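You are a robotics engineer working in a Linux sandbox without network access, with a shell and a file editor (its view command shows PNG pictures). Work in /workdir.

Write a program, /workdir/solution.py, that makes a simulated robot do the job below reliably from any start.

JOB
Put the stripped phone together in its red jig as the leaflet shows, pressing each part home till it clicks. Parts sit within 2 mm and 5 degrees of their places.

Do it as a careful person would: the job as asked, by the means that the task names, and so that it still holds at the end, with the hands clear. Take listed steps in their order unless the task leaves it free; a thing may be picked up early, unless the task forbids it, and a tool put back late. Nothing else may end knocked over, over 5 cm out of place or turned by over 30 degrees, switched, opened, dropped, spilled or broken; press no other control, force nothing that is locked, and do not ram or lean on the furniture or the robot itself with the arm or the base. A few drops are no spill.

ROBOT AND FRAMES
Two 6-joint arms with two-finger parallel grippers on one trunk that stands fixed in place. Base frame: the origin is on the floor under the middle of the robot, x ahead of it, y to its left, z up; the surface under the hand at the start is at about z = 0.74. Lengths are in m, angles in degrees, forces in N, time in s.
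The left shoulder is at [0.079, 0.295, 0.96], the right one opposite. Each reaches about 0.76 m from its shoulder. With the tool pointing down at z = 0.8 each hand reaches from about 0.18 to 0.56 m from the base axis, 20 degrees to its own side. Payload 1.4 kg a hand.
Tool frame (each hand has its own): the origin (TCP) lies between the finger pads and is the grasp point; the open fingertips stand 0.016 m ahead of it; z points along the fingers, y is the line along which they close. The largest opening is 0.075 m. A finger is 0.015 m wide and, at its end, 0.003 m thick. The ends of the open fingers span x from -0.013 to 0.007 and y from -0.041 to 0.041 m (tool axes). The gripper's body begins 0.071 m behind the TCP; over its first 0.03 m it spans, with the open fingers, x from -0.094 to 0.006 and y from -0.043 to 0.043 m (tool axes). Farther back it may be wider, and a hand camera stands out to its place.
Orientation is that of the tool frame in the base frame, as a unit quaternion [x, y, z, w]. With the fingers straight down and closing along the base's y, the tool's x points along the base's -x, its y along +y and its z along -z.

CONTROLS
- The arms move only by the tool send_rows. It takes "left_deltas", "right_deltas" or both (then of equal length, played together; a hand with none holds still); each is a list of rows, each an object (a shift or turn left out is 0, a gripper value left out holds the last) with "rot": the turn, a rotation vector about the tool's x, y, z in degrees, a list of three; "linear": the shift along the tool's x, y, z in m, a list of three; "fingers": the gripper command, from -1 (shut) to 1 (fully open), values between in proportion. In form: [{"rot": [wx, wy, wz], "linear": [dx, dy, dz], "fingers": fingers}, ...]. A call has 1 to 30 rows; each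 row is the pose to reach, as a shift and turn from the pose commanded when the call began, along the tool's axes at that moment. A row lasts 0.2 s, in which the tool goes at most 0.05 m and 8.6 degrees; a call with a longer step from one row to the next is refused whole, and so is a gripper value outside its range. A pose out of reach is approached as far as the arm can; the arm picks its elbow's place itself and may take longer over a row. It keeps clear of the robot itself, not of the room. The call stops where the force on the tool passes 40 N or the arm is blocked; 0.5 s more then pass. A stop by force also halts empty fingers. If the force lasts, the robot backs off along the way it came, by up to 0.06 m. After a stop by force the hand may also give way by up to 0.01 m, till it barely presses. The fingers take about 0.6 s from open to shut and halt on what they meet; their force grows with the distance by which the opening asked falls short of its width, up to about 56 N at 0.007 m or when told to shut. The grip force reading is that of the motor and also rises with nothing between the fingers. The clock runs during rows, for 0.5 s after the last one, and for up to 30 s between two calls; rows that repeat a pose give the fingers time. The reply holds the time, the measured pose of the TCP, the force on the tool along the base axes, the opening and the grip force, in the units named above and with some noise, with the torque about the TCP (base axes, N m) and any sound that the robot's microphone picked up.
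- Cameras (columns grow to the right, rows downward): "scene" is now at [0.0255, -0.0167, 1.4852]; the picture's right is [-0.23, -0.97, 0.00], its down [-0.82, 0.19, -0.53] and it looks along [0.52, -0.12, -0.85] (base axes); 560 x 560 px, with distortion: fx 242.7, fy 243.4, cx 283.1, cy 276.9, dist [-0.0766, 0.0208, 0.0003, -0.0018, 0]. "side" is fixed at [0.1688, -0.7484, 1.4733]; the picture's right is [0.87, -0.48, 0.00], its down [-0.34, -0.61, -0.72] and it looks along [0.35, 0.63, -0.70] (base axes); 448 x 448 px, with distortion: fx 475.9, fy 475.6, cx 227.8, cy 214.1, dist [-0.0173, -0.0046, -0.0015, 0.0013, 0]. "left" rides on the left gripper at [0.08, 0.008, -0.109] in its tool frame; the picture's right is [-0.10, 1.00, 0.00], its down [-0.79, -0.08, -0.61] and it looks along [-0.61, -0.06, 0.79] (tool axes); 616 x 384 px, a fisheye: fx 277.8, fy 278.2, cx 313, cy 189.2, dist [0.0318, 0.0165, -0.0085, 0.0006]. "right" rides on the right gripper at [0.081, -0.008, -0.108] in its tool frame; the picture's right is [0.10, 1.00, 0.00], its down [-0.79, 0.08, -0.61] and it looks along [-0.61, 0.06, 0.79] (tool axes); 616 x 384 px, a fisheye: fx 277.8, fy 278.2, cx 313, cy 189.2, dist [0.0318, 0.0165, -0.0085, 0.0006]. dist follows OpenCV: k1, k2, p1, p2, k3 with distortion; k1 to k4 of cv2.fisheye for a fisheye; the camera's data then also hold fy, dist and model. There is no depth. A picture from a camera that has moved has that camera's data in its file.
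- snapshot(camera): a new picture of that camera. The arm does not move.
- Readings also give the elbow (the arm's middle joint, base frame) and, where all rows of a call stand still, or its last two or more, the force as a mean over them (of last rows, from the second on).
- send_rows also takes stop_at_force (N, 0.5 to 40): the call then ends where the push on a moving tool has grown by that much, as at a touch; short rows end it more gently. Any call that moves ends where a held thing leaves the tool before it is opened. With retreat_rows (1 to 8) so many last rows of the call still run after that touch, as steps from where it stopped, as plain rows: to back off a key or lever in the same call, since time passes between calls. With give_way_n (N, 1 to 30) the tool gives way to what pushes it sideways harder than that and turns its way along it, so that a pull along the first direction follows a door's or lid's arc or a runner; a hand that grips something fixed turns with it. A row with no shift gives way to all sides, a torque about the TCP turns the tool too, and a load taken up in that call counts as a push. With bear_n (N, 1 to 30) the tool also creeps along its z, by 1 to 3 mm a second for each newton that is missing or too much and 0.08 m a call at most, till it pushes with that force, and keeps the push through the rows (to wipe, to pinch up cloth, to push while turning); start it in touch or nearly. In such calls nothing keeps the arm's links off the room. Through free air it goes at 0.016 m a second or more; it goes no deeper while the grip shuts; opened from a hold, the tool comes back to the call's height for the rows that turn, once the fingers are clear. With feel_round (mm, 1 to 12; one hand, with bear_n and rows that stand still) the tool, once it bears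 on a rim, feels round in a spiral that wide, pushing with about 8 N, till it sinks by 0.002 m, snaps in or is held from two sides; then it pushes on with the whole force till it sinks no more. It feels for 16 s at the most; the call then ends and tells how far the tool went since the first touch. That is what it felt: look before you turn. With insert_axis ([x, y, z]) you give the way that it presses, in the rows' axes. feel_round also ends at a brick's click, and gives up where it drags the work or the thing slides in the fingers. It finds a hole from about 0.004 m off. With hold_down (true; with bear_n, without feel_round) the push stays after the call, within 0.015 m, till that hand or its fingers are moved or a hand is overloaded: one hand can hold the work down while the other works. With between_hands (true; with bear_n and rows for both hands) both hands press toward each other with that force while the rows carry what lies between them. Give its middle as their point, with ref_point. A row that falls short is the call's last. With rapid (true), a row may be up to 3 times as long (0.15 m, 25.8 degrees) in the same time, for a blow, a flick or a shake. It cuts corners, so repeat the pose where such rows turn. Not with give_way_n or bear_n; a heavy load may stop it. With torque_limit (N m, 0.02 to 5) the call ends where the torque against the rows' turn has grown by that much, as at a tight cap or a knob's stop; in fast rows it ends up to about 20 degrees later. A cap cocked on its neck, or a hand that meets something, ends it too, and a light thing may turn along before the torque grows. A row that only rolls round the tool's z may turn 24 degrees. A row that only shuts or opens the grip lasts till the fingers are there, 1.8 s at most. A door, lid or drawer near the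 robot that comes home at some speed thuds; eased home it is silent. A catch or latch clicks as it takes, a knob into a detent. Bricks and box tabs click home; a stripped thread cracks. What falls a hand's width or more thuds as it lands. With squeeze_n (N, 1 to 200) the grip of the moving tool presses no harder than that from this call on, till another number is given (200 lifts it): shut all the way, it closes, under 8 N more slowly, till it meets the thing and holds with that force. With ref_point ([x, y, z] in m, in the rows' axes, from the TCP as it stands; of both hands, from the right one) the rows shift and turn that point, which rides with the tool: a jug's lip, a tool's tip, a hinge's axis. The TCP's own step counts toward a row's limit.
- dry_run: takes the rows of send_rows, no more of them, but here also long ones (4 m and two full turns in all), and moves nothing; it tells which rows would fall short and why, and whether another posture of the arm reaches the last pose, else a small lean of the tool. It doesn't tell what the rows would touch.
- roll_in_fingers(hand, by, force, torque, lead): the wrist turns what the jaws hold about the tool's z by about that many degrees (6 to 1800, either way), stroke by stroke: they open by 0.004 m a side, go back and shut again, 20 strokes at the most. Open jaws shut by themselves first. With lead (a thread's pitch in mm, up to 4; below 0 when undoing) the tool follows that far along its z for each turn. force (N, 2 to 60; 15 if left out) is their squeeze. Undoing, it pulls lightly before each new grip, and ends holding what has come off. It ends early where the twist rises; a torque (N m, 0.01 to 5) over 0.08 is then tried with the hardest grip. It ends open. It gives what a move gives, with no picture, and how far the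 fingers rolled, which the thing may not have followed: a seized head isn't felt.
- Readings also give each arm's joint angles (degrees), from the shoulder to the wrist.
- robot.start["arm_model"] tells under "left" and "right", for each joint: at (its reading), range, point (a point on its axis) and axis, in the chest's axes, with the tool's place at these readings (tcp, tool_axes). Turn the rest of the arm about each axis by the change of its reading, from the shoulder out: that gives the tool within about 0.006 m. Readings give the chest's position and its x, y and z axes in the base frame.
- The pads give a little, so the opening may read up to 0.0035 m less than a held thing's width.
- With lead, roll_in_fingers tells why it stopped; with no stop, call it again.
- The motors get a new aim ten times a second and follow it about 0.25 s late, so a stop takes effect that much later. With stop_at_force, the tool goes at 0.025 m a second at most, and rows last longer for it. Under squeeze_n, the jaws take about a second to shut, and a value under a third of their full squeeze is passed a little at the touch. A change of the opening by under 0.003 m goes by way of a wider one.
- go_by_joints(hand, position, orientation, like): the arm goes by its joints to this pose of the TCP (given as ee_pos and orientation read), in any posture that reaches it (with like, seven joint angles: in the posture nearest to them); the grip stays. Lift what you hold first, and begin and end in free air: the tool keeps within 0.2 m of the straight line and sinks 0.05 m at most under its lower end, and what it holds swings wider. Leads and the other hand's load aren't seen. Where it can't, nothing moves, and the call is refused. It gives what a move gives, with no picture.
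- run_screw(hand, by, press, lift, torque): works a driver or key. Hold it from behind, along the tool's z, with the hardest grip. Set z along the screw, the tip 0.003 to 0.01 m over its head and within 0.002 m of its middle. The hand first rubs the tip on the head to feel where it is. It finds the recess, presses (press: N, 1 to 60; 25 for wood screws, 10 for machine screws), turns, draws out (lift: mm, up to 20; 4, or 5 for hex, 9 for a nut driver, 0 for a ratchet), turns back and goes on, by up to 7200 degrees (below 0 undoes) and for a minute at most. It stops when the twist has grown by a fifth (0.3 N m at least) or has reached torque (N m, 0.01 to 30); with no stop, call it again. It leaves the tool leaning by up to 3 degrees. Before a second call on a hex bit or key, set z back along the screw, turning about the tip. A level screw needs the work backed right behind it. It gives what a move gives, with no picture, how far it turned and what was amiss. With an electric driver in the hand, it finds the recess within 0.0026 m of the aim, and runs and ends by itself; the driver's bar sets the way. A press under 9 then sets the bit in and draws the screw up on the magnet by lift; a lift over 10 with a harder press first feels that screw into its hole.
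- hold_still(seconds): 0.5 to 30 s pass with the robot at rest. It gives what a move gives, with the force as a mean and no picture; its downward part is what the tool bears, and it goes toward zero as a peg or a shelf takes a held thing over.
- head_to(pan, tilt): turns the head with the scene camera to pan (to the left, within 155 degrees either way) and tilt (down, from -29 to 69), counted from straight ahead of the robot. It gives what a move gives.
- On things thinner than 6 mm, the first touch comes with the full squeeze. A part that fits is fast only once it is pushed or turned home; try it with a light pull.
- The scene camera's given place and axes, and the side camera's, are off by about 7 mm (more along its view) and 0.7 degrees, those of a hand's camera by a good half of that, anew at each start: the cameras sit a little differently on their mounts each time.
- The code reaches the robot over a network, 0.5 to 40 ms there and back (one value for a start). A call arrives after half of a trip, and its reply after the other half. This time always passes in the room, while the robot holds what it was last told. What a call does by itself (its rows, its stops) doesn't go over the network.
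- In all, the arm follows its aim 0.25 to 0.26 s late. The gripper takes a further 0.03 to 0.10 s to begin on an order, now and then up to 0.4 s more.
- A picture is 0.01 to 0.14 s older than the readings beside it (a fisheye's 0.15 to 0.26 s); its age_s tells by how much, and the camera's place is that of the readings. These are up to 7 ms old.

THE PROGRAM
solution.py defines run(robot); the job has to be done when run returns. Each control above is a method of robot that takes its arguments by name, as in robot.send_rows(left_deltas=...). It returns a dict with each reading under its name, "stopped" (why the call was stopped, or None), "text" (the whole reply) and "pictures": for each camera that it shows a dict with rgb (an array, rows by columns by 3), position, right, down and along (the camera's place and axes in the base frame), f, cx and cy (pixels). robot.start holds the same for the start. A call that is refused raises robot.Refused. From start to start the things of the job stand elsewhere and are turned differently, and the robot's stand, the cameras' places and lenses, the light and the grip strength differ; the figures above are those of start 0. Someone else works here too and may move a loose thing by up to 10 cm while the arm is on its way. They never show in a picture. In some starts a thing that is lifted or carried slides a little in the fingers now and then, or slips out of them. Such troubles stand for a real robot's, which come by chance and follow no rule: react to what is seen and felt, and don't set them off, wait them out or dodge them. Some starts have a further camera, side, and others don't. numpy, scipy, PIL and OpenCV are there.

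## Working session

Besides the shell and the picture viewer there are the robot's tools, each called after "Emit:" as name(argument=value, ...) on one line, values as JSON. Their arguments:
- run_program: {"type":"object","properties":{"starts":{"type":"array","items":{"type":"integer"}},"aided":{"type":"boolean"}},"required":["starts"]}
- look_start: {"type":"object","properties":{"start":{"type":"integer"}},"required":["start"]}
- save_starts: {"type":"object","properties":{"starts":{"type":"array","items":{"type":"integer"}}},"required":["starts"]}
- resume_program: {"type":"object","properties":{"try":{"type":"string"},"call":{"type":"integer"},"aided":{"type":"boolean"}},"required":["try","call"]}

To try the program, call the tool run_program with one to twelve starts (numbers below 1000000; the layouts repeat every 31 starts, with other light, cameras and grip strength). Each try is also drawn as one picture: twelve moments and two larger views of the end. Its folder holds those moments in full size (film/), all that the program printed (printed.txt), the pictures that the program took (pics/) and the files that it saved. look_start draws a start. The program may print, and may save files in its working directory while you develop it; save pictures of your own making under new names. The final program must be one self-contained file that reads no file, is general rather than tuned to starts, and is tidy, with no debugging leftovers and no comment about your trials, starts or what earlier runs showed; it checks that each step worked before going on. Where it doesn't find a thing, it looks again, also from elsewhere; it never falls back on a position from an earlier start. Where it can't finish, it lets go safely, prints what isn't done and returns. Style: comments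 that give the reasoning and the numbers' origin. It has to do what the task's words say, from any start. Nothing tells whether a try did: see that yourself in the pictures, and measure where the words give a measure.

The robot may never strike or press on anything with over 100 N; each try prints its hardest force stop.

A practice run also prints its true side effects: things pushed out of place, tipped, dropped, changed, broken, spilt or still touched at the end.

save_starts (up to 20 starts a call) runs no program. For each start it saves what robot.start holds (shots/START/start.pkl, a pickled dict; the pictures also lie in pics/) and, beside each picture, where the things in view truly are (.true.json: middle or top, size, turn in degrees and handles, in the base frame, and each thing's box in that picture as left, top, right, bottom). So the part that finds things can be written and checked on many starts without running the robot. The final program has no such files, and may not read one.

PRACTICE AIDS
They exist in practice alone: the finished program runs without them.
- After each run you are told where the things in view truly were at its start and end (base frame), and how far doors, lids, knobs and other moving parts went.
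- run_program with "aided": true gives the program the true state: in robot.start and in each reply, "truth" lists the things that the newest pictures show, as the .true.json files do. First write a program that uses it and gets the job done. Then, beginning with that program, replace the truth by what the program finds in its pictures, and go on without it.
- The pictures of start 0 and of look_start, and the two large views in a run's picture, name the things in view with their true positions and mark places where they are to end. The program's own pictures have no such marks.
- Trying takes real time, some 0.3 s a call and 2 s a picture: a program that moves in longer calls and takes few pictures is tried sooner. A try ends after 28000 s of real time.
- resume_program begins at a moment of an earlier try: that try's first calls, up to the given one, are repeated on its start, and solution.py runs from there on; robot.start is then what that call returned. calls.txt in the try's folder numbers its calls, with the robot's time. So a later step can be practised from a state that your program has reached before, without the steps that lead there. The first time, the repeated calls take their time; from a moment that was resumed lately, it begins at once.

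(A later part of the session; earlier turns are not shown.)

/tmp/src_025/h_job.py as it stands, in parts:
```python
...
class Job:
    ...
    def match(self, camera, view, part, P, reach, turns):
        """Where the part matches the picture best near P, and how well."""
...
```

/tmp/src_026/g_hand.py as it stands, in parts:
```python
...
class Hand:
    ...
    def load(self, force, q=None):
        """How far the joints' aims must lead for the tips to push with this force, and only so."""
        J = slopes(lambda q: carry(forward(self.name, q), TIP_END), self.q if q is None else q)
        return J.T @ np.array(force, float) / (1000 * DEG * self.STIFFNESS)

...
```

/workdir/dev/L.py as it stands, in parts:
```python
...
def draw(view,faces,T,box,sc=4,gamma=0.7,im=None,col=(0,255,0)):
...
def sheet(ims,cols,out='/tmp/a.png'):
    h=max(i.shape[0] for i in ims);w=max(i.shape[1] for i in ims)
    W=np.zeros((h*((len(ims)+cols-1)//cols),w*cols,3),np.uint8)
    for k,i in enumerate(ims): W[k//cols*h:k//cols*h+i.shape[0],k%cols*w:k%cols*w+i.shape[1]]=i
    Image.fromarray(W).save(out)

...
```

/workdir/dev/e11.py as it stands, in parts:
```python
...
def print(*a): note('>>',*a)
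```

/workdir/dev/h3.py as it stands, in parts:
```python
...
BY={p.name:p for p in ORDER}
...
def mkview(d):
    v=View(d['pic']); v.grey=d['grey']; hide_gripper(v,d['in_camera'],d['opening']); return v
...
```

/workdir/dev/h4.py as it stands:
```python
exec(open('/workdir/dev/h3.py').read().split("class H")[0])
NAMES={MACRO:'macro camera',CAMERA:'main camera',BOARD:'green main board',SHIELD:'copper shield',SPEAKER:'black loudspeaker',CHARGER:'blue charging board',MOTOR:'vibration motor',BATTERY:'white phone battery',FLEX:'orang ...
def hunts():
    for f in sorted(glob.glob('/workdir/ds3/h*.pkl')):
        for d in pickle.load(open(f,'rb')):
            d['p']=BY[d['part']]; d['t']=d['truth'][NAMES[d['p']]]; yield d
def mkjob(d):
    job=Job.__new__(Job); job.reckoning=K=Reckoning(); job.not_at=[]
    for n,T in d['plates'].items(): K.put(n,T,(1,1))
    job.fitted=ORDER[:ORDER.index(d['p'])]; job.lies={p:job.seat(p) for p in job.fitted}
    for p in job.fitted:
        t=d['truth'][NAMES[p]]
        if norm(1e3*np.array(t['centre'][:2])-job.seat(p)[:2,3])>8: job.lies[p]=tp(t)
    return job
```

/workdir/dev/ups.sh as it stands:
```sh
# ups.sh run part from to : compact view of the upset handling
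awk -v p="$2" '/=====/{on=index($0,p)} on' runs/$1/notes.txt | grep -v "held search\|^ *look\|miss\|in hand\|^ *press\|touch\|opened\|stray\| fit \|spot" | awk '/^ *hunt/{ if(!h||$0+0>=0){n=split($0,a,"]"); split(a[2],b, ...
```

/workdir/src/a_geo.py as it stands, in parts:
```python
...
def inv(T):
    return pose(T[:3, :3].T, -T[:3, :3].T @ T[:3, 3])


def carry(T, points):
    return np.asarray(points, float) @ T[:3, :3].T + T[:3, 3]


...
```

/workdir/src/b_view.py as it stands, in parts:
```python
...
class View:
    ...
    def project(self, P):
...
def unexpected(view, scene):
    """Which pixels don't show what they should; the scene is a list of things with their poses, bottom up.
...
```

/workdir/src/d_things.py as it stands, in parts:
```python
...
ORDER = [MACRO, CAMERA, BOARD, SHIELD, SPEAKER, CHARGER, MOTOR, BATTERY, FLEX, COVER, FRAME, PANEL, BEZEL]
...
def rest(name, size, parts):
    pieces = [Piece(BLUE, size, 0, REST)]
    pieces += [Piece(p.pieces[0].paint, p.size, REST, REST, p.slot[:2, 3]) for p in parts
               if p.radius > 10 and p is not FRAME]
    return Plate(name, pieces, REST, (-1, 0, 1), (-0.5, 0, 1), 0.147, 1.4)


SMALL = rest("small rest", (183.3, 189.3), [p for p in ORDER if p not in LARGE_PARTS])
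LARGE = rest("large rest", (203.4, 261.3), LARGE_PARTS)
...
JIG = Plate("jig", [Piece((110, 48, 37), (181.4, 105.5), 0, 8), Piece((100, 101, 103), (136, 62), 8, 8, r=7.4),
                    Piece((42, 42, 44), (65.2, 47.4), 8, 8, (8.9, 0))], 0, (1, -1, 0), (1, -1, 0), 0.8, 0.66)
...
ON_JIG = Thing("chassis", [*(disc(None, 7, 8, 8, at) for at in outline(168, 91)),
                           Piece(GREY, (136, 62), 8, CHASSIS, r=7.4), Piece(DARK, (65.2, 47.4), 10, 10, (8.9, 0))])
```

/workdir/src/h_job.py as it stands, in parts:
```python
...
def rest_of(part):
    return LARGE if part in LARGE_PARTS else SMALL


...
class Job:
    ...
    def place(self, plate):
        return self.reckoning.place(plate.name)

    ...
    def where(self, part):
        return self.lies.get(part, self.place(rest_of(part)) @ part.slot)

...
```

```bash
cd /workdir; sed -i 's/grep -v "held search/grep -v "stops so far: .\x27\\]\\|held search/' dev/ups.sh; cat > dev/ups.py <<'E'
import sys,re
run,part=sys.argv[1:3]; a,b=(map(int,sys.argv[3:5]) if len(sys.argv)>3 else (0,60))
on=False; out=[]; H=[]; views=0
def sq(l): return re.sub(r'(\d{3})\.\d*',r'\1',re.sub(r'(\d\.\d\d)\d*',r'\1',re.sub(r'\s+',' ',l))).strip()
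for l in open(f'/workdir/runs/{run}/notes.txt'):
    if '=====' in l: on=part in l
    if not on: continue
    s=l.strip()
    if s.startswith('hunt'): H.append((float(s.split(']')[1].split()[2]),sq(s))); continue
    if s.startswith('look'): n=s.split()[1]; views+=1; continue
    if re.match(r"\[\d+ \w+\] \['stops so far: \d+'\]",s) or re.match('held search|pick miss|miss|in hand|press|touch|opened|stray|fit |spot|stage|=====|lies',s): continue
    if H: out.append(f'[{n}] '+max(H)[1]); H=[]
    out.append(sq(s)[:110])
print('\n'.join(out[a:b])); print('of',len(out))
E
python3 dev/ups.py 027_start45 loudsp 4 60
```

```text
UPSET loudspeaker [ 593 -135] 65 [ 592 -135 789] [0.4 0.2 1. ]
[414] hunt B [ 589 -136 752 ] -7 0 0.72 TRUTH [ -5.9 -12.6 0. ] tilt 88 z [10. 30.]
relay right Grip(-90, -38, 0.0)
locate loudspeaker 0.37 [ 2.03 -1.01 0. ]
closed 12.1 0.0 [ 0.83 -1.41 -1.55 -0.06 0.66 -0.15]
>> Setback: the fingers missed the loudspeaker.
relay right Grip(-90, -38, 0.0)
locate loudspeaker 0.35 [2.03 0. 0. ]
closed 13.0 0.1 [ 1.82 0.93 -0.71 -0.04 -0.13 0.06]
[464] hunt B [ 587 -135 753 ] 83 8 0.55 TRUTH [ -11.9 -23.6 -105 ] tilt 174 z [10. 17.]
>> Setback: the fingers missed the loudspeaker.
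relay right Grip(0, 28, 0)
locate loudspeaker 0.11 [ 2.97 6.23 14.1 ]
[487] hunt B [ 568 -130 752 ] -90 0 0.56 TRUTH [ -11.9 -23.6 -105 ] tilt 174 z [10. 17.]
>> Setback: the loudspeaker isn't there.
relay right Grip(0, -38, 0.0)
locate loudspeaker 0.07 [5.07 1.01 0. ]
[512] hunt E [ 587 -141 752 ] -7 0 0.48 TRUTH [ -11.9 -23.6 -105 ] tilt 174 z [10. 17.]
>> Setback: the loudspeaker isn't there.
relay right Grip(-90, -38, 0.0)
locate loudspeaker 0.39 [ 5.07 -1.01 0. ]
closed 12.4 0.4 [-1.55 -0.45 0.05 0.23 0.25 -0.15]
>> Setback: the fingers missed the loudspeaker.
relay right Grip(-90, -38, 0.0)
locate loudspeaker 0.42 [ 7.1 1.01 -0. ]
closed 12.1 0.0 [-0.55 1.51 -1.49 -0.2 0.06 -0.17]
[543] hunt E [ 594 -104 752 ] 7 0 0.93 TRUTH [ -12.9 -23.6 -105 ] tilt 174 z [10. 17.]
>> Setback: the fingers missed the loudspeaker.
[568] hunt E [ 587 -140 752 ] 0 0 0.48 TRUTH [ -12.9 -23.6 -105 ] tilt 174 z [10. 17.]
>> Setback: the loudspeaker is out of reach.
relay right Grip(-90, -38, 0.0)
locate loudspeaker 0.38 [ 3.04 -1.01 0. ]
closed 13.0 0.0 [ 0.68 -1.7 0.83 -0.31 0.46 -0.04]
>> Setback: the fingers missed the loudspeaker.
relay right Grip(-90, -24, 0)
locate loudspeaker 0.48 [-7.1 4.06 0. ]
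closed 12.7 0.0 [ 1.26 0.77 -0.31 -0.17 -0.03 -0.04]
[617] hunt B [ 587 -133 753 ] -7 9 0.51 TRUTH [ -12.9 -22.6 -104 ] tilt 174 z [10. 17.]
>> Setback: the fingers missed the loudspeaker.
relay right Grip(0, 12, 0)
locate loudspeaker 0.22 [ 8.47 -0.97 -7.74]
[642] hunt E [ 587 -141 752 ] -180 0 0.47 TRUTH [ -12.9 -22.6 -104 ] tilt 174 z [10. 17.]
>> Setback: the loudspeaker isn't there.
relay right Grip(90, -24, 0)
locate loudspeaker 0.31 [-7.1 3.04 7. ]
[666] hunt E [ 592 -104 752 ] -173 0 0.59 TRUTH [ -12.9 -22.6 -104 ] tilt 174 z [10. 17.]
>> Setback: the loudspeaker is out of reach.
[690] hunt E [ 586 -140 752 ] -7 0 0.52 TRUTH [ -12.9 -22.6 -104 ] tilt 174 z [10. 17.]
>> Setback: the loudspeaker is out of reach.
relay right Grip(-90, -38, 0.0)
locate loudspeaker 0.32 [ 3.04 -1.01 -7. ]
closed 12.20 0.1 [-0.3 -1.81 -0.23 0.31 0.15 0.35]
>> Setback: the fingers missed the loudspeaker.
relay right Grip(90, 32, 0)
locate loudspeaker 0.02 [ 2.03 5.07 14. ]
[724] hunt B [ 590 -116 753 ] 0 9 0.49 TRUTH [ -12.9 -22.6 -104 ] tilt 174 z [10. 17.]
of 100
```

```bash
cd /workdir; cat dev/dump4.py; cat dev/h3.py | head -30; ls -la runs/027_start*/log.pkl; python3 dev/ups.py 027_start45 motor 4 40;  python3 dev/ups.py 027_start33 loudsp 4 50
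```

```text
# hunt views with the camera pose in the true frame
exec(open('/workdir/dev/L.py').read()); import re
def note(*a): pass
exec(open('/workdir/dev/wrap.py').read().split('final_run=run')[1].split("def true_pose")[1].join(['def true_pose','']))
class Fake:
    def __init__(s,r): s.start=r; s.n=0; s.truth={}
    def snapshot(s,camera): return s.cur
for run in sys.argv[1:]:
    L=load(run); want={}; part=None; first=True
    for l in open(f'/workdir/runs/{run}/notes.txt'):
        m=re.search(r"===== \['(.*?)'",l)
        if m: part=m.group(1)
        m=re.search(r'look (\d+) ',l)
        if m: n=int(m.group(1))
        if l.split()[:1]==['hunt']:
            if n not in want: want[n]=(part,first)
            first=False
        elif not m: first=True
    R=Fake(L[0][1]); job=Job(R); K=job.reckoning; out=[]; seen=set(); lastT={}
    for i,(t,r,c) in enumerate(L):
        for x in r.get('truth') or []: R.truth[x['name']]=x
        if i>max(want,default=0): break
        if not c or c[0]!='snapshot' or c[1]['camera']=='scene': continue
        for p,nm in ((JIG,'bare chassis'),(SMALL,'small parts rest'),(LARGE,'large parts rest')):
            if nm in R.truth:
                T=true_pose(R,nm,740)
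                if p is JIG: T=flat(round((T[0,3]-28)/50)*50+28,round((T[1,3]+40)/50)*50-40,740,-90)
                if p not in lastT or abs(T-lastT[p]).max()>2: K.put(p.name,T,(0.01,0.01) if p is JIG else (1,0.7)); lastT[p]=T
            elif p.name not in K.slot: K.put(p.name,flat(2000,0,740),(1,1))
        hand=job.left if c[1]['camera']=='left' else job.right
        if i not in want and i>120 and i%3: continue
        hand.take(r); R.cur=r; view=hand.look()
        if hand not in seen:
            p=SMALL if hand is job.left else LARGE
            S,sc=next(search(view,p,inv(hand.camera())@job.place(p),55,10))
            if hand.sight(view,p,S): seen.add(hand)
        job.look(hand,view)
        if i in want:
            out.append(dict(run=run,i=i,part=want[i][0],first=want[i][1],hand=hand.name,pic=hand.picture,opening=hand.opening,in_camera=hand.in_camera,grey=view.grey,camera=hand.camera(),tip=hand.tip(),plates={p.name:job.place(p) for p in (JIG,SMALL,LARGE)},seen=[p.name for p in view.plates],truth=dict(R.truth)))
    pickle.dump(out,open(f'/workdir/ds3/h{run}.pkl','wb')); print(run,len(out),sum(bool(o['seen']) for o in out),flush=True); del L
exec(open('/workdir/dev/L.py').read()); import collections
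def note(*a): pass
BY={p.name:p for p in ORDER}
def tp(t,z=None): return flat(t['centre'][0]*1e3,t['centre'][1]*1e3,t['foot_top_z'][0]*1e3 if z is None else z,t['yaw'])
def mkview(d):
    v=View(d['pic']); v.grey=d['grey']; hide_gripper(v,d['in_camera'],d['opening']); return v
class H: pass
def held_errors(files,fn=None):
    E=collections.defaultdict(list)
    for f in files:
        for d in pickle.load(open(f,'rb')):
            if d['kind']!='held' or not d['truth'][0]: continue
            p=BY[d['part']]; job=Job.__new__(Job); job.right=H(); job.right.in_camera=d['in_camera']; job.right.opening=d['opening']
            g=Grip(p,*d['grip'])
            try: h=job.measure_hold(mkview(d),g,d['held'])
            except Setback: E[p.name].append((d['run'],d['i'],g.lean,9,9,9)); continue
            m=offset(d['camera']@d['in_camera']@h,d['jig']@p.seat); t=offset(tp(d['truth'][0]),tp(d['truth'][1],740)@p.seat)
            m0=offset(d['camera']@d['in_camera']@d['held'],d['jig']@p.seat)
            e=turn(2,-g.heading)[:2,:2]@(m-t)[:2]; e0=turn(2,-g.heading)[:2,:2]@(m0-t)[:2]
            E[p.name].append((d['run'],d['i'],g.lean,e[0],e[1],e0[0]))
    return E
def report(E):
    for p,v in E.items():
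        a=np.array([x[2:] for x in v]); s=''
        for lo,hi in ((-40,-9),(-8,8),(9,20),(21,40)):
            k=(a[:,0]>=lo)&(a[:,0]<=hi)
            if k.any(): s+=' | %d..%d n%d %+.1f±%.1f (asis %+.1f±%.1f)'%(lo,hi,k.sum(),a[k,1].mean(),a[k,1].std(),a[k,3].mean(),a[k,3].std())
        print('%-9s'%p[-9:],s)
if __name__=='__main__': report(held_errors(sorted(glob.glob('/workdir/ds3/0*.pkl'))))
-rw-r--r-- 1 agent agent 103570088 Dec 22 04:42 runs/027_start14/log.pkl
-rw-r--r-- 1 agent agent  48440412 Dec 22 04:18 runs/027_start2/log.pkl
-rw-r--r-- 1 agent agent  83614076 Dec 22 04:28 runs/027_start33/log.pkl
-rw-r--r-- 1 agent agent 284515700 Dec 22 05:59 runs/027_start45/log.pkl
UPSET vibration motor [ 565 -212] 63 [ 564 -212 788] [-1.6 -1.3 0.3]
[1208] hunt B [ 609 -138 752 ] 0 0 0.65 TRUTH abs [ 562 -255] yaw -55.0 tilt 90 z [ 0. 11.]
relay right Grip(0, 28, 0)
locate vibration motor 0.7 [-3.5 3.5 -0. ]
closed 5.4 0.2 [-2.92 0.17 -3.24 -0.14 -0.24 -0.13]
>> Setback: the fingers missed the vibration motor.
relay right Grip(-90, -24, 0)
locate vibration motor 0.6 [0. 0.5 0. ]
closed 5.4 0.0 [-0.16 -1. -1.39 -3.12 2.21 -1.46]
[1264] hunt B [ 612 -136 752 ] 0 0 0.60 TRUTH abs [ 562 -255] yaw -55.0 tilt 90 z [ 0. 11.]
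>> Setback: the fingers missed the vibration motor.
relay right Grip(0, 28, 0)
locate vibration motor 0.71 [-7. 2.5 0. ]
closed 5.89 0.0 [-2.79 -1.21 -2.96 0.01 -0.36 0.18]
>> Setback: the fingers missed the vibration motor.
relay right Grip(-90, -24, 0)
locate vibration motor 0.56 [0.4 0.61 0. ]
relay right Grip(90, 36, 0)
locate vibration motor 0.35 [0.98 6.91 0. ]
relay right Grip(0, 28, 0)
locate vibration motor 0.67 [-2.69 -7.03 -0. ]
relay right Grip(90, 36, 0)
locate vibration motor 0.27 [3. 8.1 0. ]
[1309] hunt E [ 583 -135 752 ] -9 0 0.63 TRUTH abs [ 562 -255] yaw -55.0 tilt 90 z [ 0. 11.]
>> Setback: the vibration motor isn't there.
relay right Grip(90, 32, 0)
locate vibration motor 0.04 [-7.38 -3.26 14. ]
[1334] hunt B [ 609 -137 752 ] 0 0 0.39 TRUTH abs [ 562 -255] yaw -55.0 tilt 90 z [ 0. 11.]
>> Setback: the vibration motor isn't there.
relay right Grip(0, 28, 0)
locate vibration motor 0.7 [-3.5 3.5 -0. ]
closed 4.3 0.1 [-1.49 -0.82 -1.02 -0.09 -0.36 0.13]
[1365] hunt B [ 585 -135 752 ] 0 0 0.67 TRUTH abs [ 562 -255] yaw -55.0 tilt 90 z [ 0. 11.]
>> Setback: the fingers missed the vibration motor.
relay right Grip(0, 20, 0)
locate vibration motor 0.25 [-0.5 -3. 0. ]
of 93
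UPSET loudspeaker [551 3.3 ] 68 [551 2.86 800] [-0.6 -0.5 0.8]
[238] hunt B [538 1.63 744 ] -14 0 1.23 TRUTH abs [537 24.] yaw 173 tilt 180 z [5. 9.]
relay left Grip(0, 24, 0)
locate loudspeaker 0.67 [-2.03 0. 5.63]
closed 16.29 16.2 [-0.45 1.98 -1.07 -0.07 0.29 0.43]
relay right Grip(0, -38, 0.0)
locate loudspeaker 0.16 [21.29 -1.01 5.63]
[265] hunt U [324 6.26 740 ] -45 0 0.32 TRUTH abs [327 17.] yaw 136 tilt 180 z [0. 4.]
>> Setback: the loudspeaker isn't there.
locate loudspeaker 0.25 [ 0.5 -1. -0. ]
closed 17.3 15.7 [-0.67 0.6 -0.17 -0.1 -0.11 -0.1 ]
>> Setback: the loudspeaker doesn't sit right in the fingers.
locate loudspeaker 0.21 [ 0.5 -4. -0. ]
closed 17.4 15.7 [-0.19 -0.32 0.07 0.23 -0.16 -0.07]
>> Setback: the loudspeaker doesn't sit right in the fingers.
locate loudspeaker 0.22 [ 0. 3. -0.]
closed 17.5 15.7 [ 0.36 -0.54 0.09 0.23 0.08 -0. ]
>> Setback: the loudspeaker doesn't sit right in the fingers.
locate loudspeaker 0.21 [-0.5 -0.5 0. ]
closed 17.5 16.2 [-0.88 -0.35 0.07 0.24 -0.28 0.09]
>> Setback: the loudspeaker doesn't sit right in the fingers.
locate loudspeaker 0.2 [-0. 0.5 -0. ]
closed 17.5 15.5 [-0.11 -0.15 0.02 0.23 0.08 -0.06]
>> Setback: the loudspeaker doesn't sit right in the fingers.
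locate loudspeaker 0.2 [ 0.5 -2.5 0. ]
closed 17.1 16.2 [-0.27 -0.04 -0.2 0.12 -0.17 -0.14]
>> Setback: the loudspeaker doesn't sit right in the fingers.
locate loudspeaker 0.21 [0. 2.5 0. ]
closed 17.4 15.4 [ 0.03 -0.17 0.1 0.22 0.18 -0.06]
>> Setback: the loudspeaker doesn't sit right in the fingers.
locate loudspeaker 0.22 [ 0. -0.5 0. ]
closed 17.1 15.7 [ 0.35 -0.12 -0.36 0.24 -0.16 0.04]
>> Setback: the loudspeaker doesn't sit right in the fingers.
locate loudspeaker 0.22 [ 0. 0. -0.]
closed 17.1 15.4 [-0.18 -0.83 -0.05 0.22 -0.04 -0.09]
>> Setback: the loudspeaker doesn't sit right in the fingers.
locate loudspeaker 0.21 [0.5 0. 0. ]
closed 17.4 15.8 [ 0.57 0.18 -0.07 0.25 -0.16 0.1 ]
>> Setback: the loudspeaker doesn't sit right in the fingers.
locate loudspeaker 0.22 [0. 0. 0.]
closed 17.1 15.6 [-0.66 0.39 0.4 0.11 -0.04 -0.02]
>> Setback: the loudspeaker doesn't sit right in the fingers.
locate loudspeaker 0.22 [ 0. -0.5 0. ]
closed 17.2 15.9 [-0.77 0.32 0.01 0.13 -0.04 0.06]
>> Setback: the loudspeaker doesn't sit right in the fingers.
locate loudspeaker 0.21 [ 0. 0.5 -0. ]
of 80
```

```bash
cd /workdir; python3 dev/ups.py 027_start14 shield 4 36;  python3 dev/ups.py 027_start45 shield 4 60; python3 dev/ups.py 027_start45 charg 4 60; grep -h -A40 UPSET runs/027_start*/notes.txt | grep "UPSET\|hunt" | grep -A1 UPSET | grep -v "^--" | sed -e 's/  */ /g' -e 's/.*TRUTH/   /' | cut -c1-80
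```

```text
UPSET copper shield [607 -68.59] 62 [606 -68.39 785] [ 0.2 -0.1 0.4]
[163] hunt U [601 -74.29 748 ] 38 0 0.95 TRUTH [-43.4 -1.7 -47. ] tilt 148 z [ 0. 16.]
relay right Grip(0, 28, 0)
locate copper shield 0.2 [-12.5 -2.5 22.5]
[170] hunt U [601 -74.65 748 ] 41 0 0.59 TRUTH [-43.4 -1.7 -47. ] tilt 148 z [ 0. 16.]
>> Setback: the copper shield isn't there.
relay right Grip(0, 28, 0)
locate copper shield 0.17 [-12. -2. 22.5]
[178] hunt U [602 -74.58 748 ] 41 0 0.60 TRUTH [-43.4 -1.7 -47. ] tilt 148 z [ 0. 16.]
>> Setback: the copper shield isn't there.
relay right Grip(0, 28, 0)
locate copper shield 0.17 [-20.31 -4.17 19.59]
[186] hunt U [602 -74.57 748 ] 41 0 0.60 TRUTH [-43.4 -1.7 -47. ] tilt 148 z [ 0. 16.]
>> Setback: the copper shield isn't there.
relay right Grip(0, 28, 0)
locate copper shield 0.19 [-13. -2. 22.5]
[194] hunt U [602 -74.5 748 ] 41 0 0.61 TRUTH [-43.4 -1.7 -47. ] tilt 148 z [ 0. 16.]
>> Setback: the copper shield isn't there.
relay right Grip(0, 28, 0)
locate copper shield 0.19 [-12.5 -2. 22.5]
[205] hunt U [601 -74.67 748 ] 41 0 0.59 TRUTH [-43.4 -1.7 -47. ] tilt 148 z [ 0. 16.]
>> Setback: the copper shield isn't there.
relay right Grip(0, 28, 0)
locate copper shield 0.16 [-12. -2. 22.5]
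[212] hunt U [602 -74.52 748 ] 41 0 0.58 TRUTH [-43.4 -1.7 -47. ] tilt 148 z [ 0. 16.]
>> Setback: the copper shield isn't there.
relay right Grip(0, 28, 0)
locate copper shield 0.16 [-13. -2. 22.5]
[220] hunt U [602 -74.55 748 ] 41 0 0.59 TRUTH [-43.4 -1.7 -47. ] tilt 148 z [ 0. 16.]
>> Setback: the copper shield isn't there.
relay right Grip(0, 28, 0)
locate copper shield 0.17 [-12.5 -2. 22.5]
of 103
UPSET copper shield [599 -38.01] 67 [600 -38.27 798] [ 0.5 -0.5 0.5]
[199] hunt U [593 -92.82 751] 21 6 1.01 TRUTH [ -24.4 -9.7 -156 ] tilt 168 z [ 8. 15.]
relay right Grip(0, 28, 0)
locate copper shield 0.4 [1.37 3.07 2.76]
closed 15.4 1.5 [-3.1 5.72 -1.62 0.47 -1.19 0.33]
>> Setback: the fingers missed the copper shield.
relay left Grip(-90, 36, 0)
[207 send_rows] ['stops so far: 1', 'stopped in row 30 (left hand): the arm was blocked; the commanded pose is
>> Setback: the left arm stopped: stopped in row 30 (left hand): the arm was blocked; the commanded pose is no
relay left Grip(-90, 36, 0)
locate copper shield 0.2 [ 0.74 2.44 -21.99]
relay right Grip(-90, -24, 0)
locate copper shield 0.45 [ 0.5 -3.99 7.96]
closed 19.0 17.9 [-2.16 -2.69 1.36 -2.73 1.23 -0.05]
locate copper shield 0.41 [ 0.5 -2. 0. ]
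closed 19.09 18.4 [-1.06 0.55 0.33 -0.05 -0.23 0.06]
[232 send_rows] ['stops so far: 1', 'stopped in row 9 (right hand): the held thing left the tool; the commande
>> Setback: the right arm stopped: stopped in row 9 (right hand): the held thing left the tool; the commanded 
[241] hunt U [ 396 -110 740 ] -43 0 1.13 TRUTH abs [382 -89.] yaw -40.0 tilt 180 z [0. 2.]
locate copper shield 0.7 [-0.5 -0.5 0. ]
closed 16.9 19.8 [-0.52 0.59 0.72 0.17 0.2 0.38]
locate copper shield 0.54 [-1. 0. 0.]
locate copper shield 0.54 [1. 1.5 0. ]
locate copper shield 0.64 [ 0.5 -2. 0. ]
closed 16.9 19.1 [-0.96 0.28 -0.83 -0.05 0.19 0.06]
locate copper shield 0.7 [ 0.5 -2. 0. ]
locate copper shield 0.68 [1. 0. 0.]
closed 17.2 18.8 [-1.1 -1.48 0.03 -0.19 0.14 0.23]
locate copper shield 0.69 [ 0.5 -2.5 0. ]
locate copper shield 0.66 [ 1. -0. 0.]
closed 19.09 17.0 [-1.13 0.43 0.6 -0.09 -0.34 0.1 ]
locate copper shield 0.64 [-0. -2. -2.8]
locate copper shield 0.58 [0. 0.5 0. ]
HOME? [] TRUTH [-0.4 1.3 -1. ] tilt 180 z [13. 15.]
relay right Grip(90, 28, 0)
locate copper shield 0.61 [1.12 3.36 0. ]
closed 17.1 18.8 [-0.71 0.3 -0.78 -0.14 -0.17 -0.05]
relay right Grip(0, -38, 0.0)
locate copper shield 0.75 [-0. -1.12 0. ]
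closed 18.8 20.2 [-0.24 2.09 -1.13 -0.39 -0.02 0.45]
tip over 66 0.24 [339 100 794] [ 0. -1.1 0.4] TRUTH abs [313 121] yaw -72.0 tilt 76 z [49. 67.]
[371] hunt U [337 96.69 740 ] -74 0 1.15 TRUTH abs [312 114] yaw -71.0 tilt 0 z [0. 2.]
locate copper shield 0.71 [ 1. -0. 0.]
closed 17.0 20.3 [-0.25 0.53 -0.35 0.37 -0.09 0.38]
[379 send_rows] ['heard: snap', 'stops so far: 1']
HOME? ['snap'] TRUTH [-0.4 0.3 0. ] tilt 0 z [13. 15.]
RESULT copper shield True True 186 TRUTH [-0.4 0.3 0. ] tilt 0 z [13. 15.]
of 51
UPSET charging board [ 563 -139] 62 [ 563 -140 785] [ 0.3 -0.4 0.9]
[969] hunt B [ 556 -154 752 ] 0 0 0.73 TRUTH [-65.7 -27.4 -85. ] tilt 169 z [ 9. 15.]
relay right Grip(-90, -38, 0.0)
locate charging board 0.54 [1.08 1.08 5.63]
closed 17.0 19.9 [-0.32 1.25 1.75 -0.32 -0.15 -0.2 ]
tip over 66 0.24 [337 99.99 795] [ 0. -1.1 1.3] TRUTH abs [315 116] yaw 27.0 tilt 75 z [51. 71.]
[982] hunt B [346 123 740 ] 76 0 0.88 TRUTH abs [323 140] yaw 79.0 tilt 180 z [0. 3.]
relay left Grip(-90, 0, 0)
locate charging board 0.5 [0. 0. 0.]
closed 17.1 18.8 [ 0.25 1.62 2.12 -0.16 -0.1 0.33]
[987 send_rows] ['stops so far: 1', 'stopped in row 8 (left hand): the held thing left the tool; the commanded
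>> Setback: the left arm stopped: stopped in row 8 (left hand): the held thing left the tool; the commanded po
[998] hunt B [347 126 740 ] 76 0 0.76 TRUTH abs [325 142] yaw 78.0 tilt 180 z [0. 3.]
relay left Grip(-90, 0, 0)
locate charging board 0.48 [-1.08 -1.08 -5.62]
closed 17.3 18.3 [ 0.09 -0.69 2.15 0.02 -0.02 0.06]
relay right Grip(0, -38, 0.0)
locate charging board 0.59 [0. 3.25 5.63]
closed 18.2 20.2 [-0.13 0.69 -1.53 -0.27 0.08 0.47]
tip over 66 0.24 [339 100 794] [-0.2 -0.9 0.8] TRUTH abs [316 118] yaw -62.0 tilt 73 z [46. 65.]
[1021] hunt U [340 90.11 740 ] -72 0 1.09 TRUTH abs [319 106] yaw -68.0 tilt 0 z [0. 3.]
locate charging board 0.6 [-1. 0.5 3.21]
closed 16.8 19.8 [-0.51 1.33 -0.36 -0.07 0.02 0.18]
locate charging board 0.29 [ 3. 1.5 -5.6]
locate charging board 0.32 [ -2.5 1. -11.2]
locate charging board 0.24 [ 2. -1. 14.]
locate charging board 0.32 [ -2.5 1. -11.2]
closed 12.9 1.3 [-0.84 -0.69 -2.57 -0.64 -0.54 0.02]
>> Setback: the fingers missed the charging board.
locate charging board 0.32 [ 2. -5. -2.8]
locate charging board 0.35 [-2.5 0.5 -8.4]
closed 12.9 0.5 [ 1.03 1.71 -0.21 -0.52 0.13 -0.04]
[1071] hunt U [ 602 -215 752 ] 157 0 0.52 TRUTH [ 0.3 17.6 -112 ] tilt 88 z [10. 31.]
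>> Setback: the fingers missed the charging board.
relay right Grip(180, 24, 0)
locate charging board 0.04 [1. 3.5 8.4]
[1092] hunt B [ 571 -204 752 ] -7 0 0.65 TRUTH [ 0.3 17.6 -112 ] tilt 88 z [10. 31.]
>> Setback: the charging board isn't there.
relay right Grip(-90, -38, 0.0)
locate charging board 0.43 [0. 1.08 0. ]
closed 12.6 0.1 [ 2.15 2. -4.33 -0.31 0.15 0.12]
>> Setback: the fingers missed the charging board.
relay right Grip(-90, -38, 0.0)
locate charging board 0.45 [-0. -0. 0.]
closed 13.89 0.0 [ 2.62 1.92 -4.7 -0.18 0.31 -0.15]
[1125] hunt U [ 608 -214 752 ] 158 0 0.62 TRUTH [ -6.7 25.6 -112 ] tilt 0 z [12. 14.]
>> Setback: the fingers missed the charging board.
relay right Grip(180, 24, 0)
locate charging board 0.51 [ 0.5 0.5 -2.8]
closed 18.0 20.1 [-0.18 0.89 -0.29 0.06 -0.21 0.03]
locate charging board 0.55 [ 0. -1. 0.]
closed 17.0 15.8 [0.52 0.96 0.43 0.02 0.06 0.34]
locate charging board 0.59 [0. 0. 5.6]
locate charging board 0.62 [-0.5 -0.5 0. ]
closed 16.9 20.0 [-1.42 -1.38 -0.28 -0.08 -0.36 0.1 ]
locate charging board 0.57 [0.5 0. 2.8]
of 63
 UPSET macro camera [522.62 -62.84] 67 [522.73 -63.76 796.03] [-0.3 0.1 -0.3]
    [-49.1 -7.2 99. ] tilt 0 z [ 8. 13.]
 UPSET main board [581.48 -67.51] 64 [581.46 -68.05 789.6 ] [-0.8 -1. -0.1]
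    abs [598. -23.] yaw 61.0 tilt 6 z [0. 9.]
 UPSET copper shield [607.98 -68.59] 62 [606.88 -68.39 785.44] [ 0.2 -0.1 0.4]
    [-43.4 -1.7 -47. ] tilt 148 z [ 0. 16.]
 UPSET charging board [ 559.19 -146.89] 60 [ 559.39 -147.59 783.4 ] [-0.9 0.1 0.
    [-74.7 -8.4 95. ] tilt 10 z [10. 16.]
 UPSET vibration motor [ 525.45 -109.35] 61 [ 525.37 -110.02 789.48] [1.4 0.5 0.
    abs [507. -62.] yaw -62.0 tilt 180 z [0. 3.]
 UPSET macro camera [ 508.34 -109.84] 65 [ 509.19 -109.26 800.85] [-0.9 -0.5 0.2
    abs [556. -30.] yaw -147.0 tilt 0 z [0. 5.]
 UPSET loudspeaker [551.66 3.3 ] 68 [551.43 2.86 800.38] [-0.6 -0.5 0.8]
    abs [537. 24.] yaw 173.0 tilt 180 z [5. 9.]
 UPSET main camera [573.75 -83.9 ] 67 [574.23 -85.05 796.4 ] [-0.3 -0.3 0.4]
    [-29.1 15.8 162. ] tilt 0 z [ 8. 13.]
 UPSET main board [581.76 -69.36] 62 [579.32 -70.63 792.92] [ 1.5 0.9 -0.4]
    abs [615. -27.] yaw 38.0 tilt 10 z [ 0. 12.]
 UPSET copper shield [599.95 -38.01] 67 [600.89 -38.27 798.15] [ 0.5 -0.5 0.5]
    [ -24.4 -9.7 -156. ] tilt 168 z [ 8. 15.]
 UPSET loudspeaker [ 593.09 -135.59] 65 [ 592.31 -135.8 789.87] [0.4 0.2 1. ]
    [ -5.9 -12.6 0. ] tilt 88 z [10. 30.]
 UPSET charging board [ 563.05 -139.48] 62 [ 563.96 -140.04 785.29] [ 0.3 -0.4 0
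    [-65.7 -27.4 -85. ] tilt 169 z [ 9. 15.]
 UPSET vibration motor [ 565.15 -212.11] 63 [ 564.81 -212.12 788.73] [-1.6 -1.3 
    abs [ 562. -255.] yaw -55.0 tilt 90 z [ 0. 11.]
```

```bash
cd /workdir; export OMP_NUM_THREADS=1 OPENBLAS_NUM_THREADS=1; (time python3 dev/dump4.py 027_start45 & python3 dev/dump4.py 027_start14 027_start33 027_start2; wait) 2>&1 | tail -8; cat > dev/u14.py <<'E'
# crops of hunt views with the odd map: u14.py run i[,i..]
exec(open('/workdir/dev/h4.py').read())
def scene_of(job,part):
    scene = [(JIG, job.place(JIG)), (ON_JIG, job.place(JIG))]
    scene += [(rest(p.name, p.size, []), job.place(p)) for p in (SMALL, LARGE)]
    scene += [(p.post, job.place(rest_of(p)) @ post) for p in ORDER for post in p.posts]
    return scene+[(p, job.where(p)) for p in ORDER if p != part]
if __name__=='__main__':
  ims=[]
  for a in sys.argv[1:]:
    run,ii=a.split(':'); D={d['i']:d for d in pickle.load(open(f'/workdir/ds3/h{run}.pkl','rb'))}
    for i in map(int,ii.split(',')):
        d=D[min(D,key=lambda k:abs(k-i))]; p=d['p']=BY[d['part']]; job=mkjob(d); v=mkview(d); cam=d['camera']; c=1e3*np.array(d['truth'][NAMES[p]]['centre'])
        odd=unexpected(v,[(t,inv(cam)@T) for t,T in scene_of(job,p)])
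        u,w=v.project(carry(inv(cam),c)); x0=int(np.clip(u-110,0,616-220)); y0=int(np.clip(w-80,0,384-160))
        im=draw(v,[],None,(x0,y0,x0+220,y0+160),sc=2); im2=im.copy()
        m=cv2.resize(odd[y0:y0+160,x0:x0+220],None,fx=2,fy=2,interpolation=cv2.INTER_NEAREST)>0; im2[m]=(255,0,255)
        cv2.circle(im2,(int(2*(u-x0)),int(2*(w-y0))),5,(0,255,0),1); ims+=[im,im2]; print(run,d['i'],p.name)
  sheet(ims,4)
E
python3 dev/u14.py 027_start45:405,411,1190,1072 027_start33:255,260 027_start14:163,170
```

```text
027_start14 57 57
027_start33 8 7
027_start2 3 3
027_start45 248 248

real	1m28.321s
user	1m25.867s
sys	0m0.995s
027_start45 405 loudspeaker
027_start45 411 loudspeaker
027_start45 1193 vibration motor
027_start45 1071 charging board
027_start33 256 loudspeaker
027_start33 259 loudspeaker
027_start14 163 copper shield
027_start14 170 copper shield
```

View /tmp/a.png

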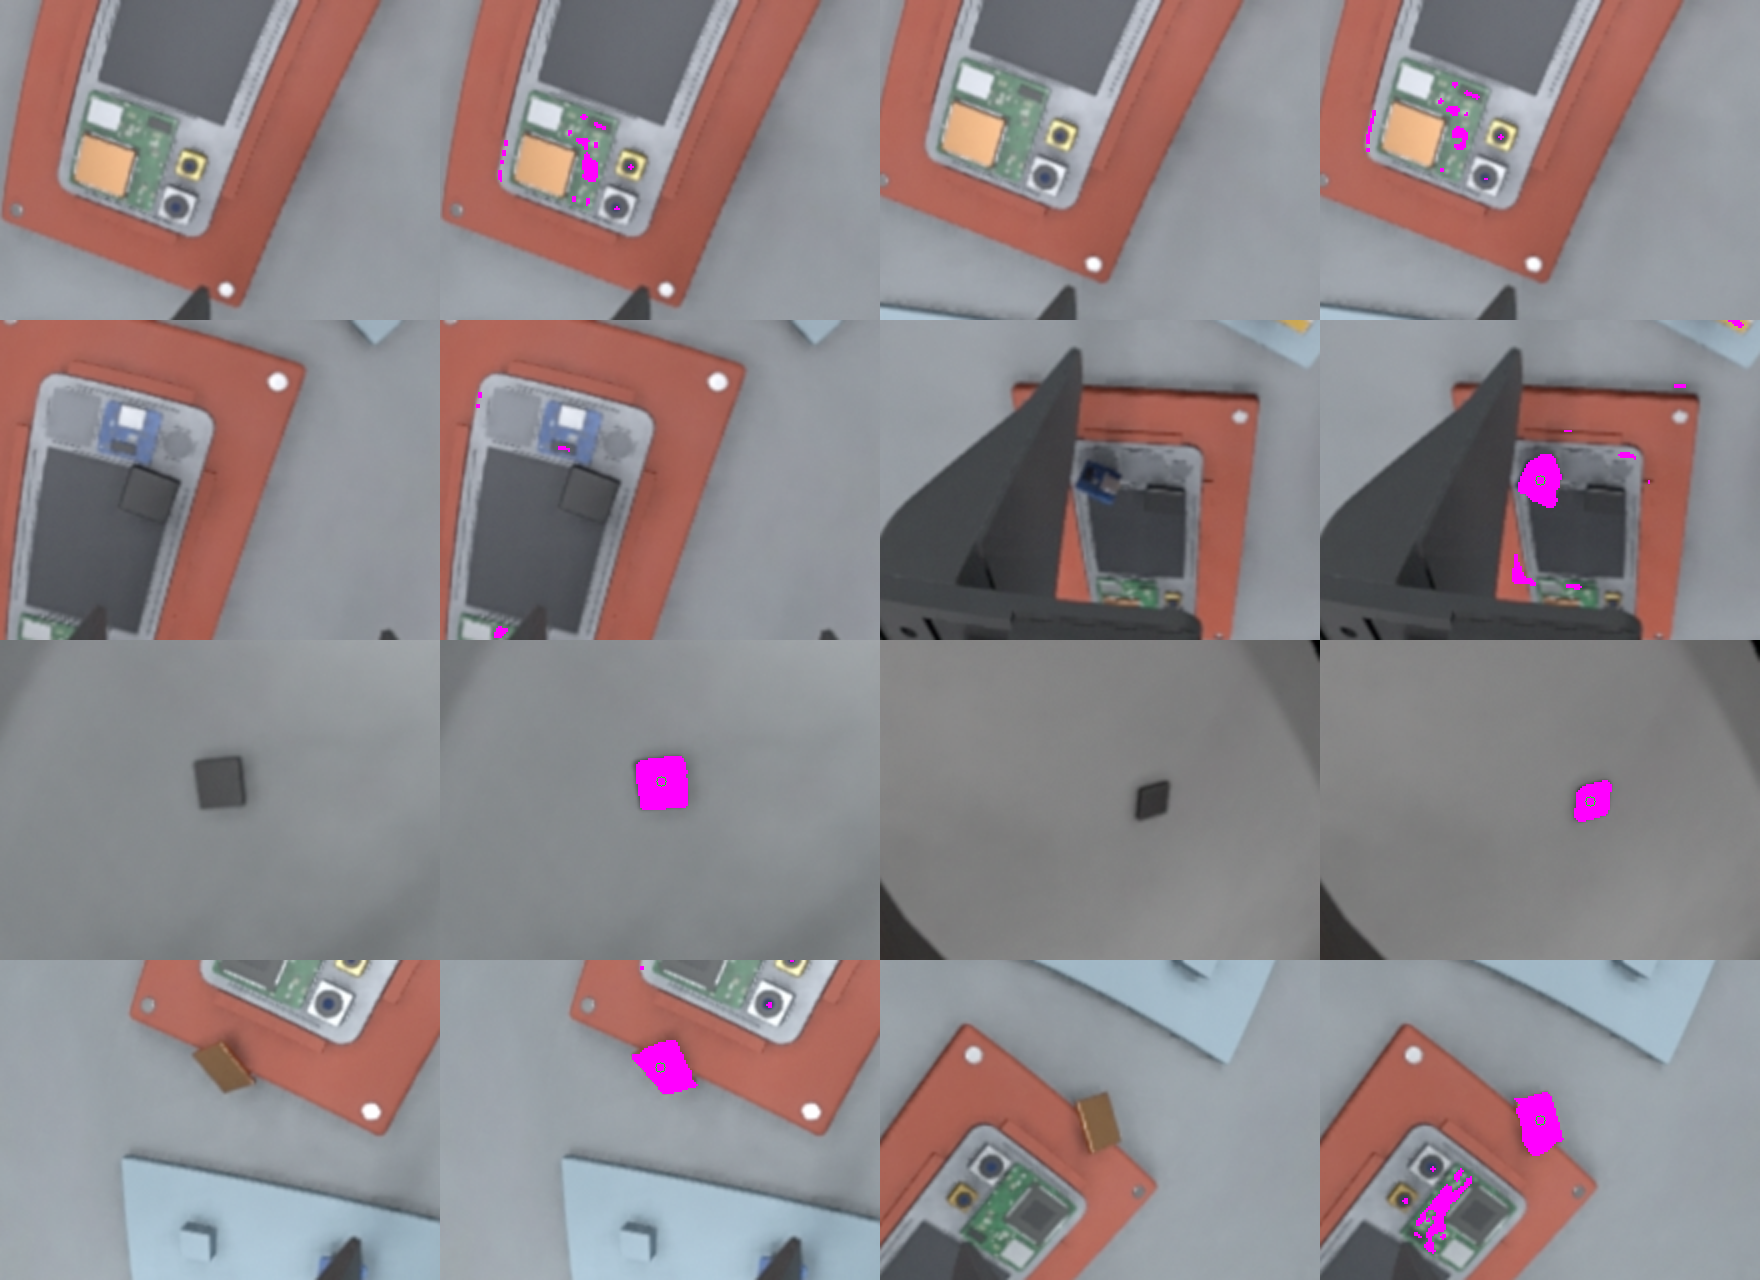

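```bash
cd /workdir; export OMP_NUM_THREADS=1 OPENBLAS_NUM_THREADS=1; cat > dev/u15.py <<'E'
# whole hunt views with odd map
exec(open('/workdir/dev/u14.py').read().split("if __name__")[0])
ims=[]
for a in sys.argv[1:]:
    run,ii=a.split(':'); D={d['i']:d for d in pickle.load(open(f'/workdir/ds3/h{run}.pkl','rb'))}
    for i in map(int,ii.split(',')):
        d=D[min(D,key=lambda k:abs(k-i))]; p=d['p']=BY[d['part']]; job=mkjob(d); v=mkview(d); cam=d['camera']; c=1e3*np.array(d['truth'][NAMES[p]]['centre'])
        odd=unexpected(v,[(t,inv(cam)@T) for t,T in scene_of(job,p)])
        u,w=v.project(carry(inv(cam),c))
        im=draw(v,[],None,(0,0,616,384),sc=1); im[odd>0]=(255,0,255); im[v.free==0]//=2
        cv2.circle(im,(int(u),int(w)),14,(0,255,0),1); cv2.putText(im,str(d['i']),(5,20),0,.6,(255,255,0)); ims+=[im]
sheet(ims,3)
E
python3 dev/u15.py 027_start45:405,408,411,414,1190,1193,1196,1202,1208; grep -A14 "look 414\|look 1208" runs/027_start45/notes.txt | grep "stray" | cut -c1-150; grep -A12 "look 256" runs/027_start33/notes.txt | cut -c1-150
```

```text
   stray 431 ['U0.25', 'U0.13', 'B0.63', 'B0.41', 'E0.33', 'E0.19', 'E0.00', 'E0.30']
   stray 32 ['U0.03', 'U0.00', 'B0.02', 'B0.01', 'E0.01', 'E0.00']
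   look 256 left ['small rest'] innov [ 0.57  0.58 -0.52]
   hunt U [357.61 -67.06 740.  ] -30 0 0.004081812014407319 TRUTH abs [327.  17.] yaw 136.0 tilt 180 z [0. 4.]
   hunt U [326.63   5.61 740.  ] -45 0 0.304810556082848 TRUTH abs [327.  17.] yaw 136.0 tilt 180 z [0. 4.]
   hunt U [495.29 112.36 753.  ] -57 0 0.11582546797505497 TRUTH abs [327.  17.] yaw 136.0 tilt 180 z [0. 4.]
   hunt U [317.36  -3.54 740.  ] -48 0 0.10050954326156511 TRUTH abs [327.  17.] yaw 136.0 tilt 180 z [0. 4.]
   hunt U [339.35  18.45 740.  ] -45 0 0.0961523517528828 TRUTH abs [327.  17.] yaw 136.0 tilt 180 z [0. 4.]
   look 259 right ['jig'] innov [ 1.05  0.4  -0.65]
   hunt U [378.8  -77.02 740.  ] -20 0 0.0033028732185381607 TRUTH abs [327.  17.] yaw 136.0 tilt 180 z [0. 4.]
   hunt U [ 496.04 -180.26  752.  ] 6 0 0.19851049020136427 TRUTH abs [327.  17.] yaw 136.0 tilt 180 z [0. 4.]
   hunt U [ 493.71 -195.17  752.  ] 87 0 0.1611228792624233 TRUTH abs [327.  17.] yaw 136.0 tilt 180 z [0. 4.]
   hunt U [ 488.34 -262.03  752.  ] 66 0 0.11686827230096725 TRUTH abs [327.  17.] yaw 136.0 tilt 180 z [0. 4.]
   hunt U [ 491.83 -209.56  752.  ] -108 0 0.07672922300401036 TRUTH abs [327.  17.] yaw 136.0 tilt 180 z [0. 4.]
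   look 262 left ['small rest'] innov [0.65 0.7  0.03]
```

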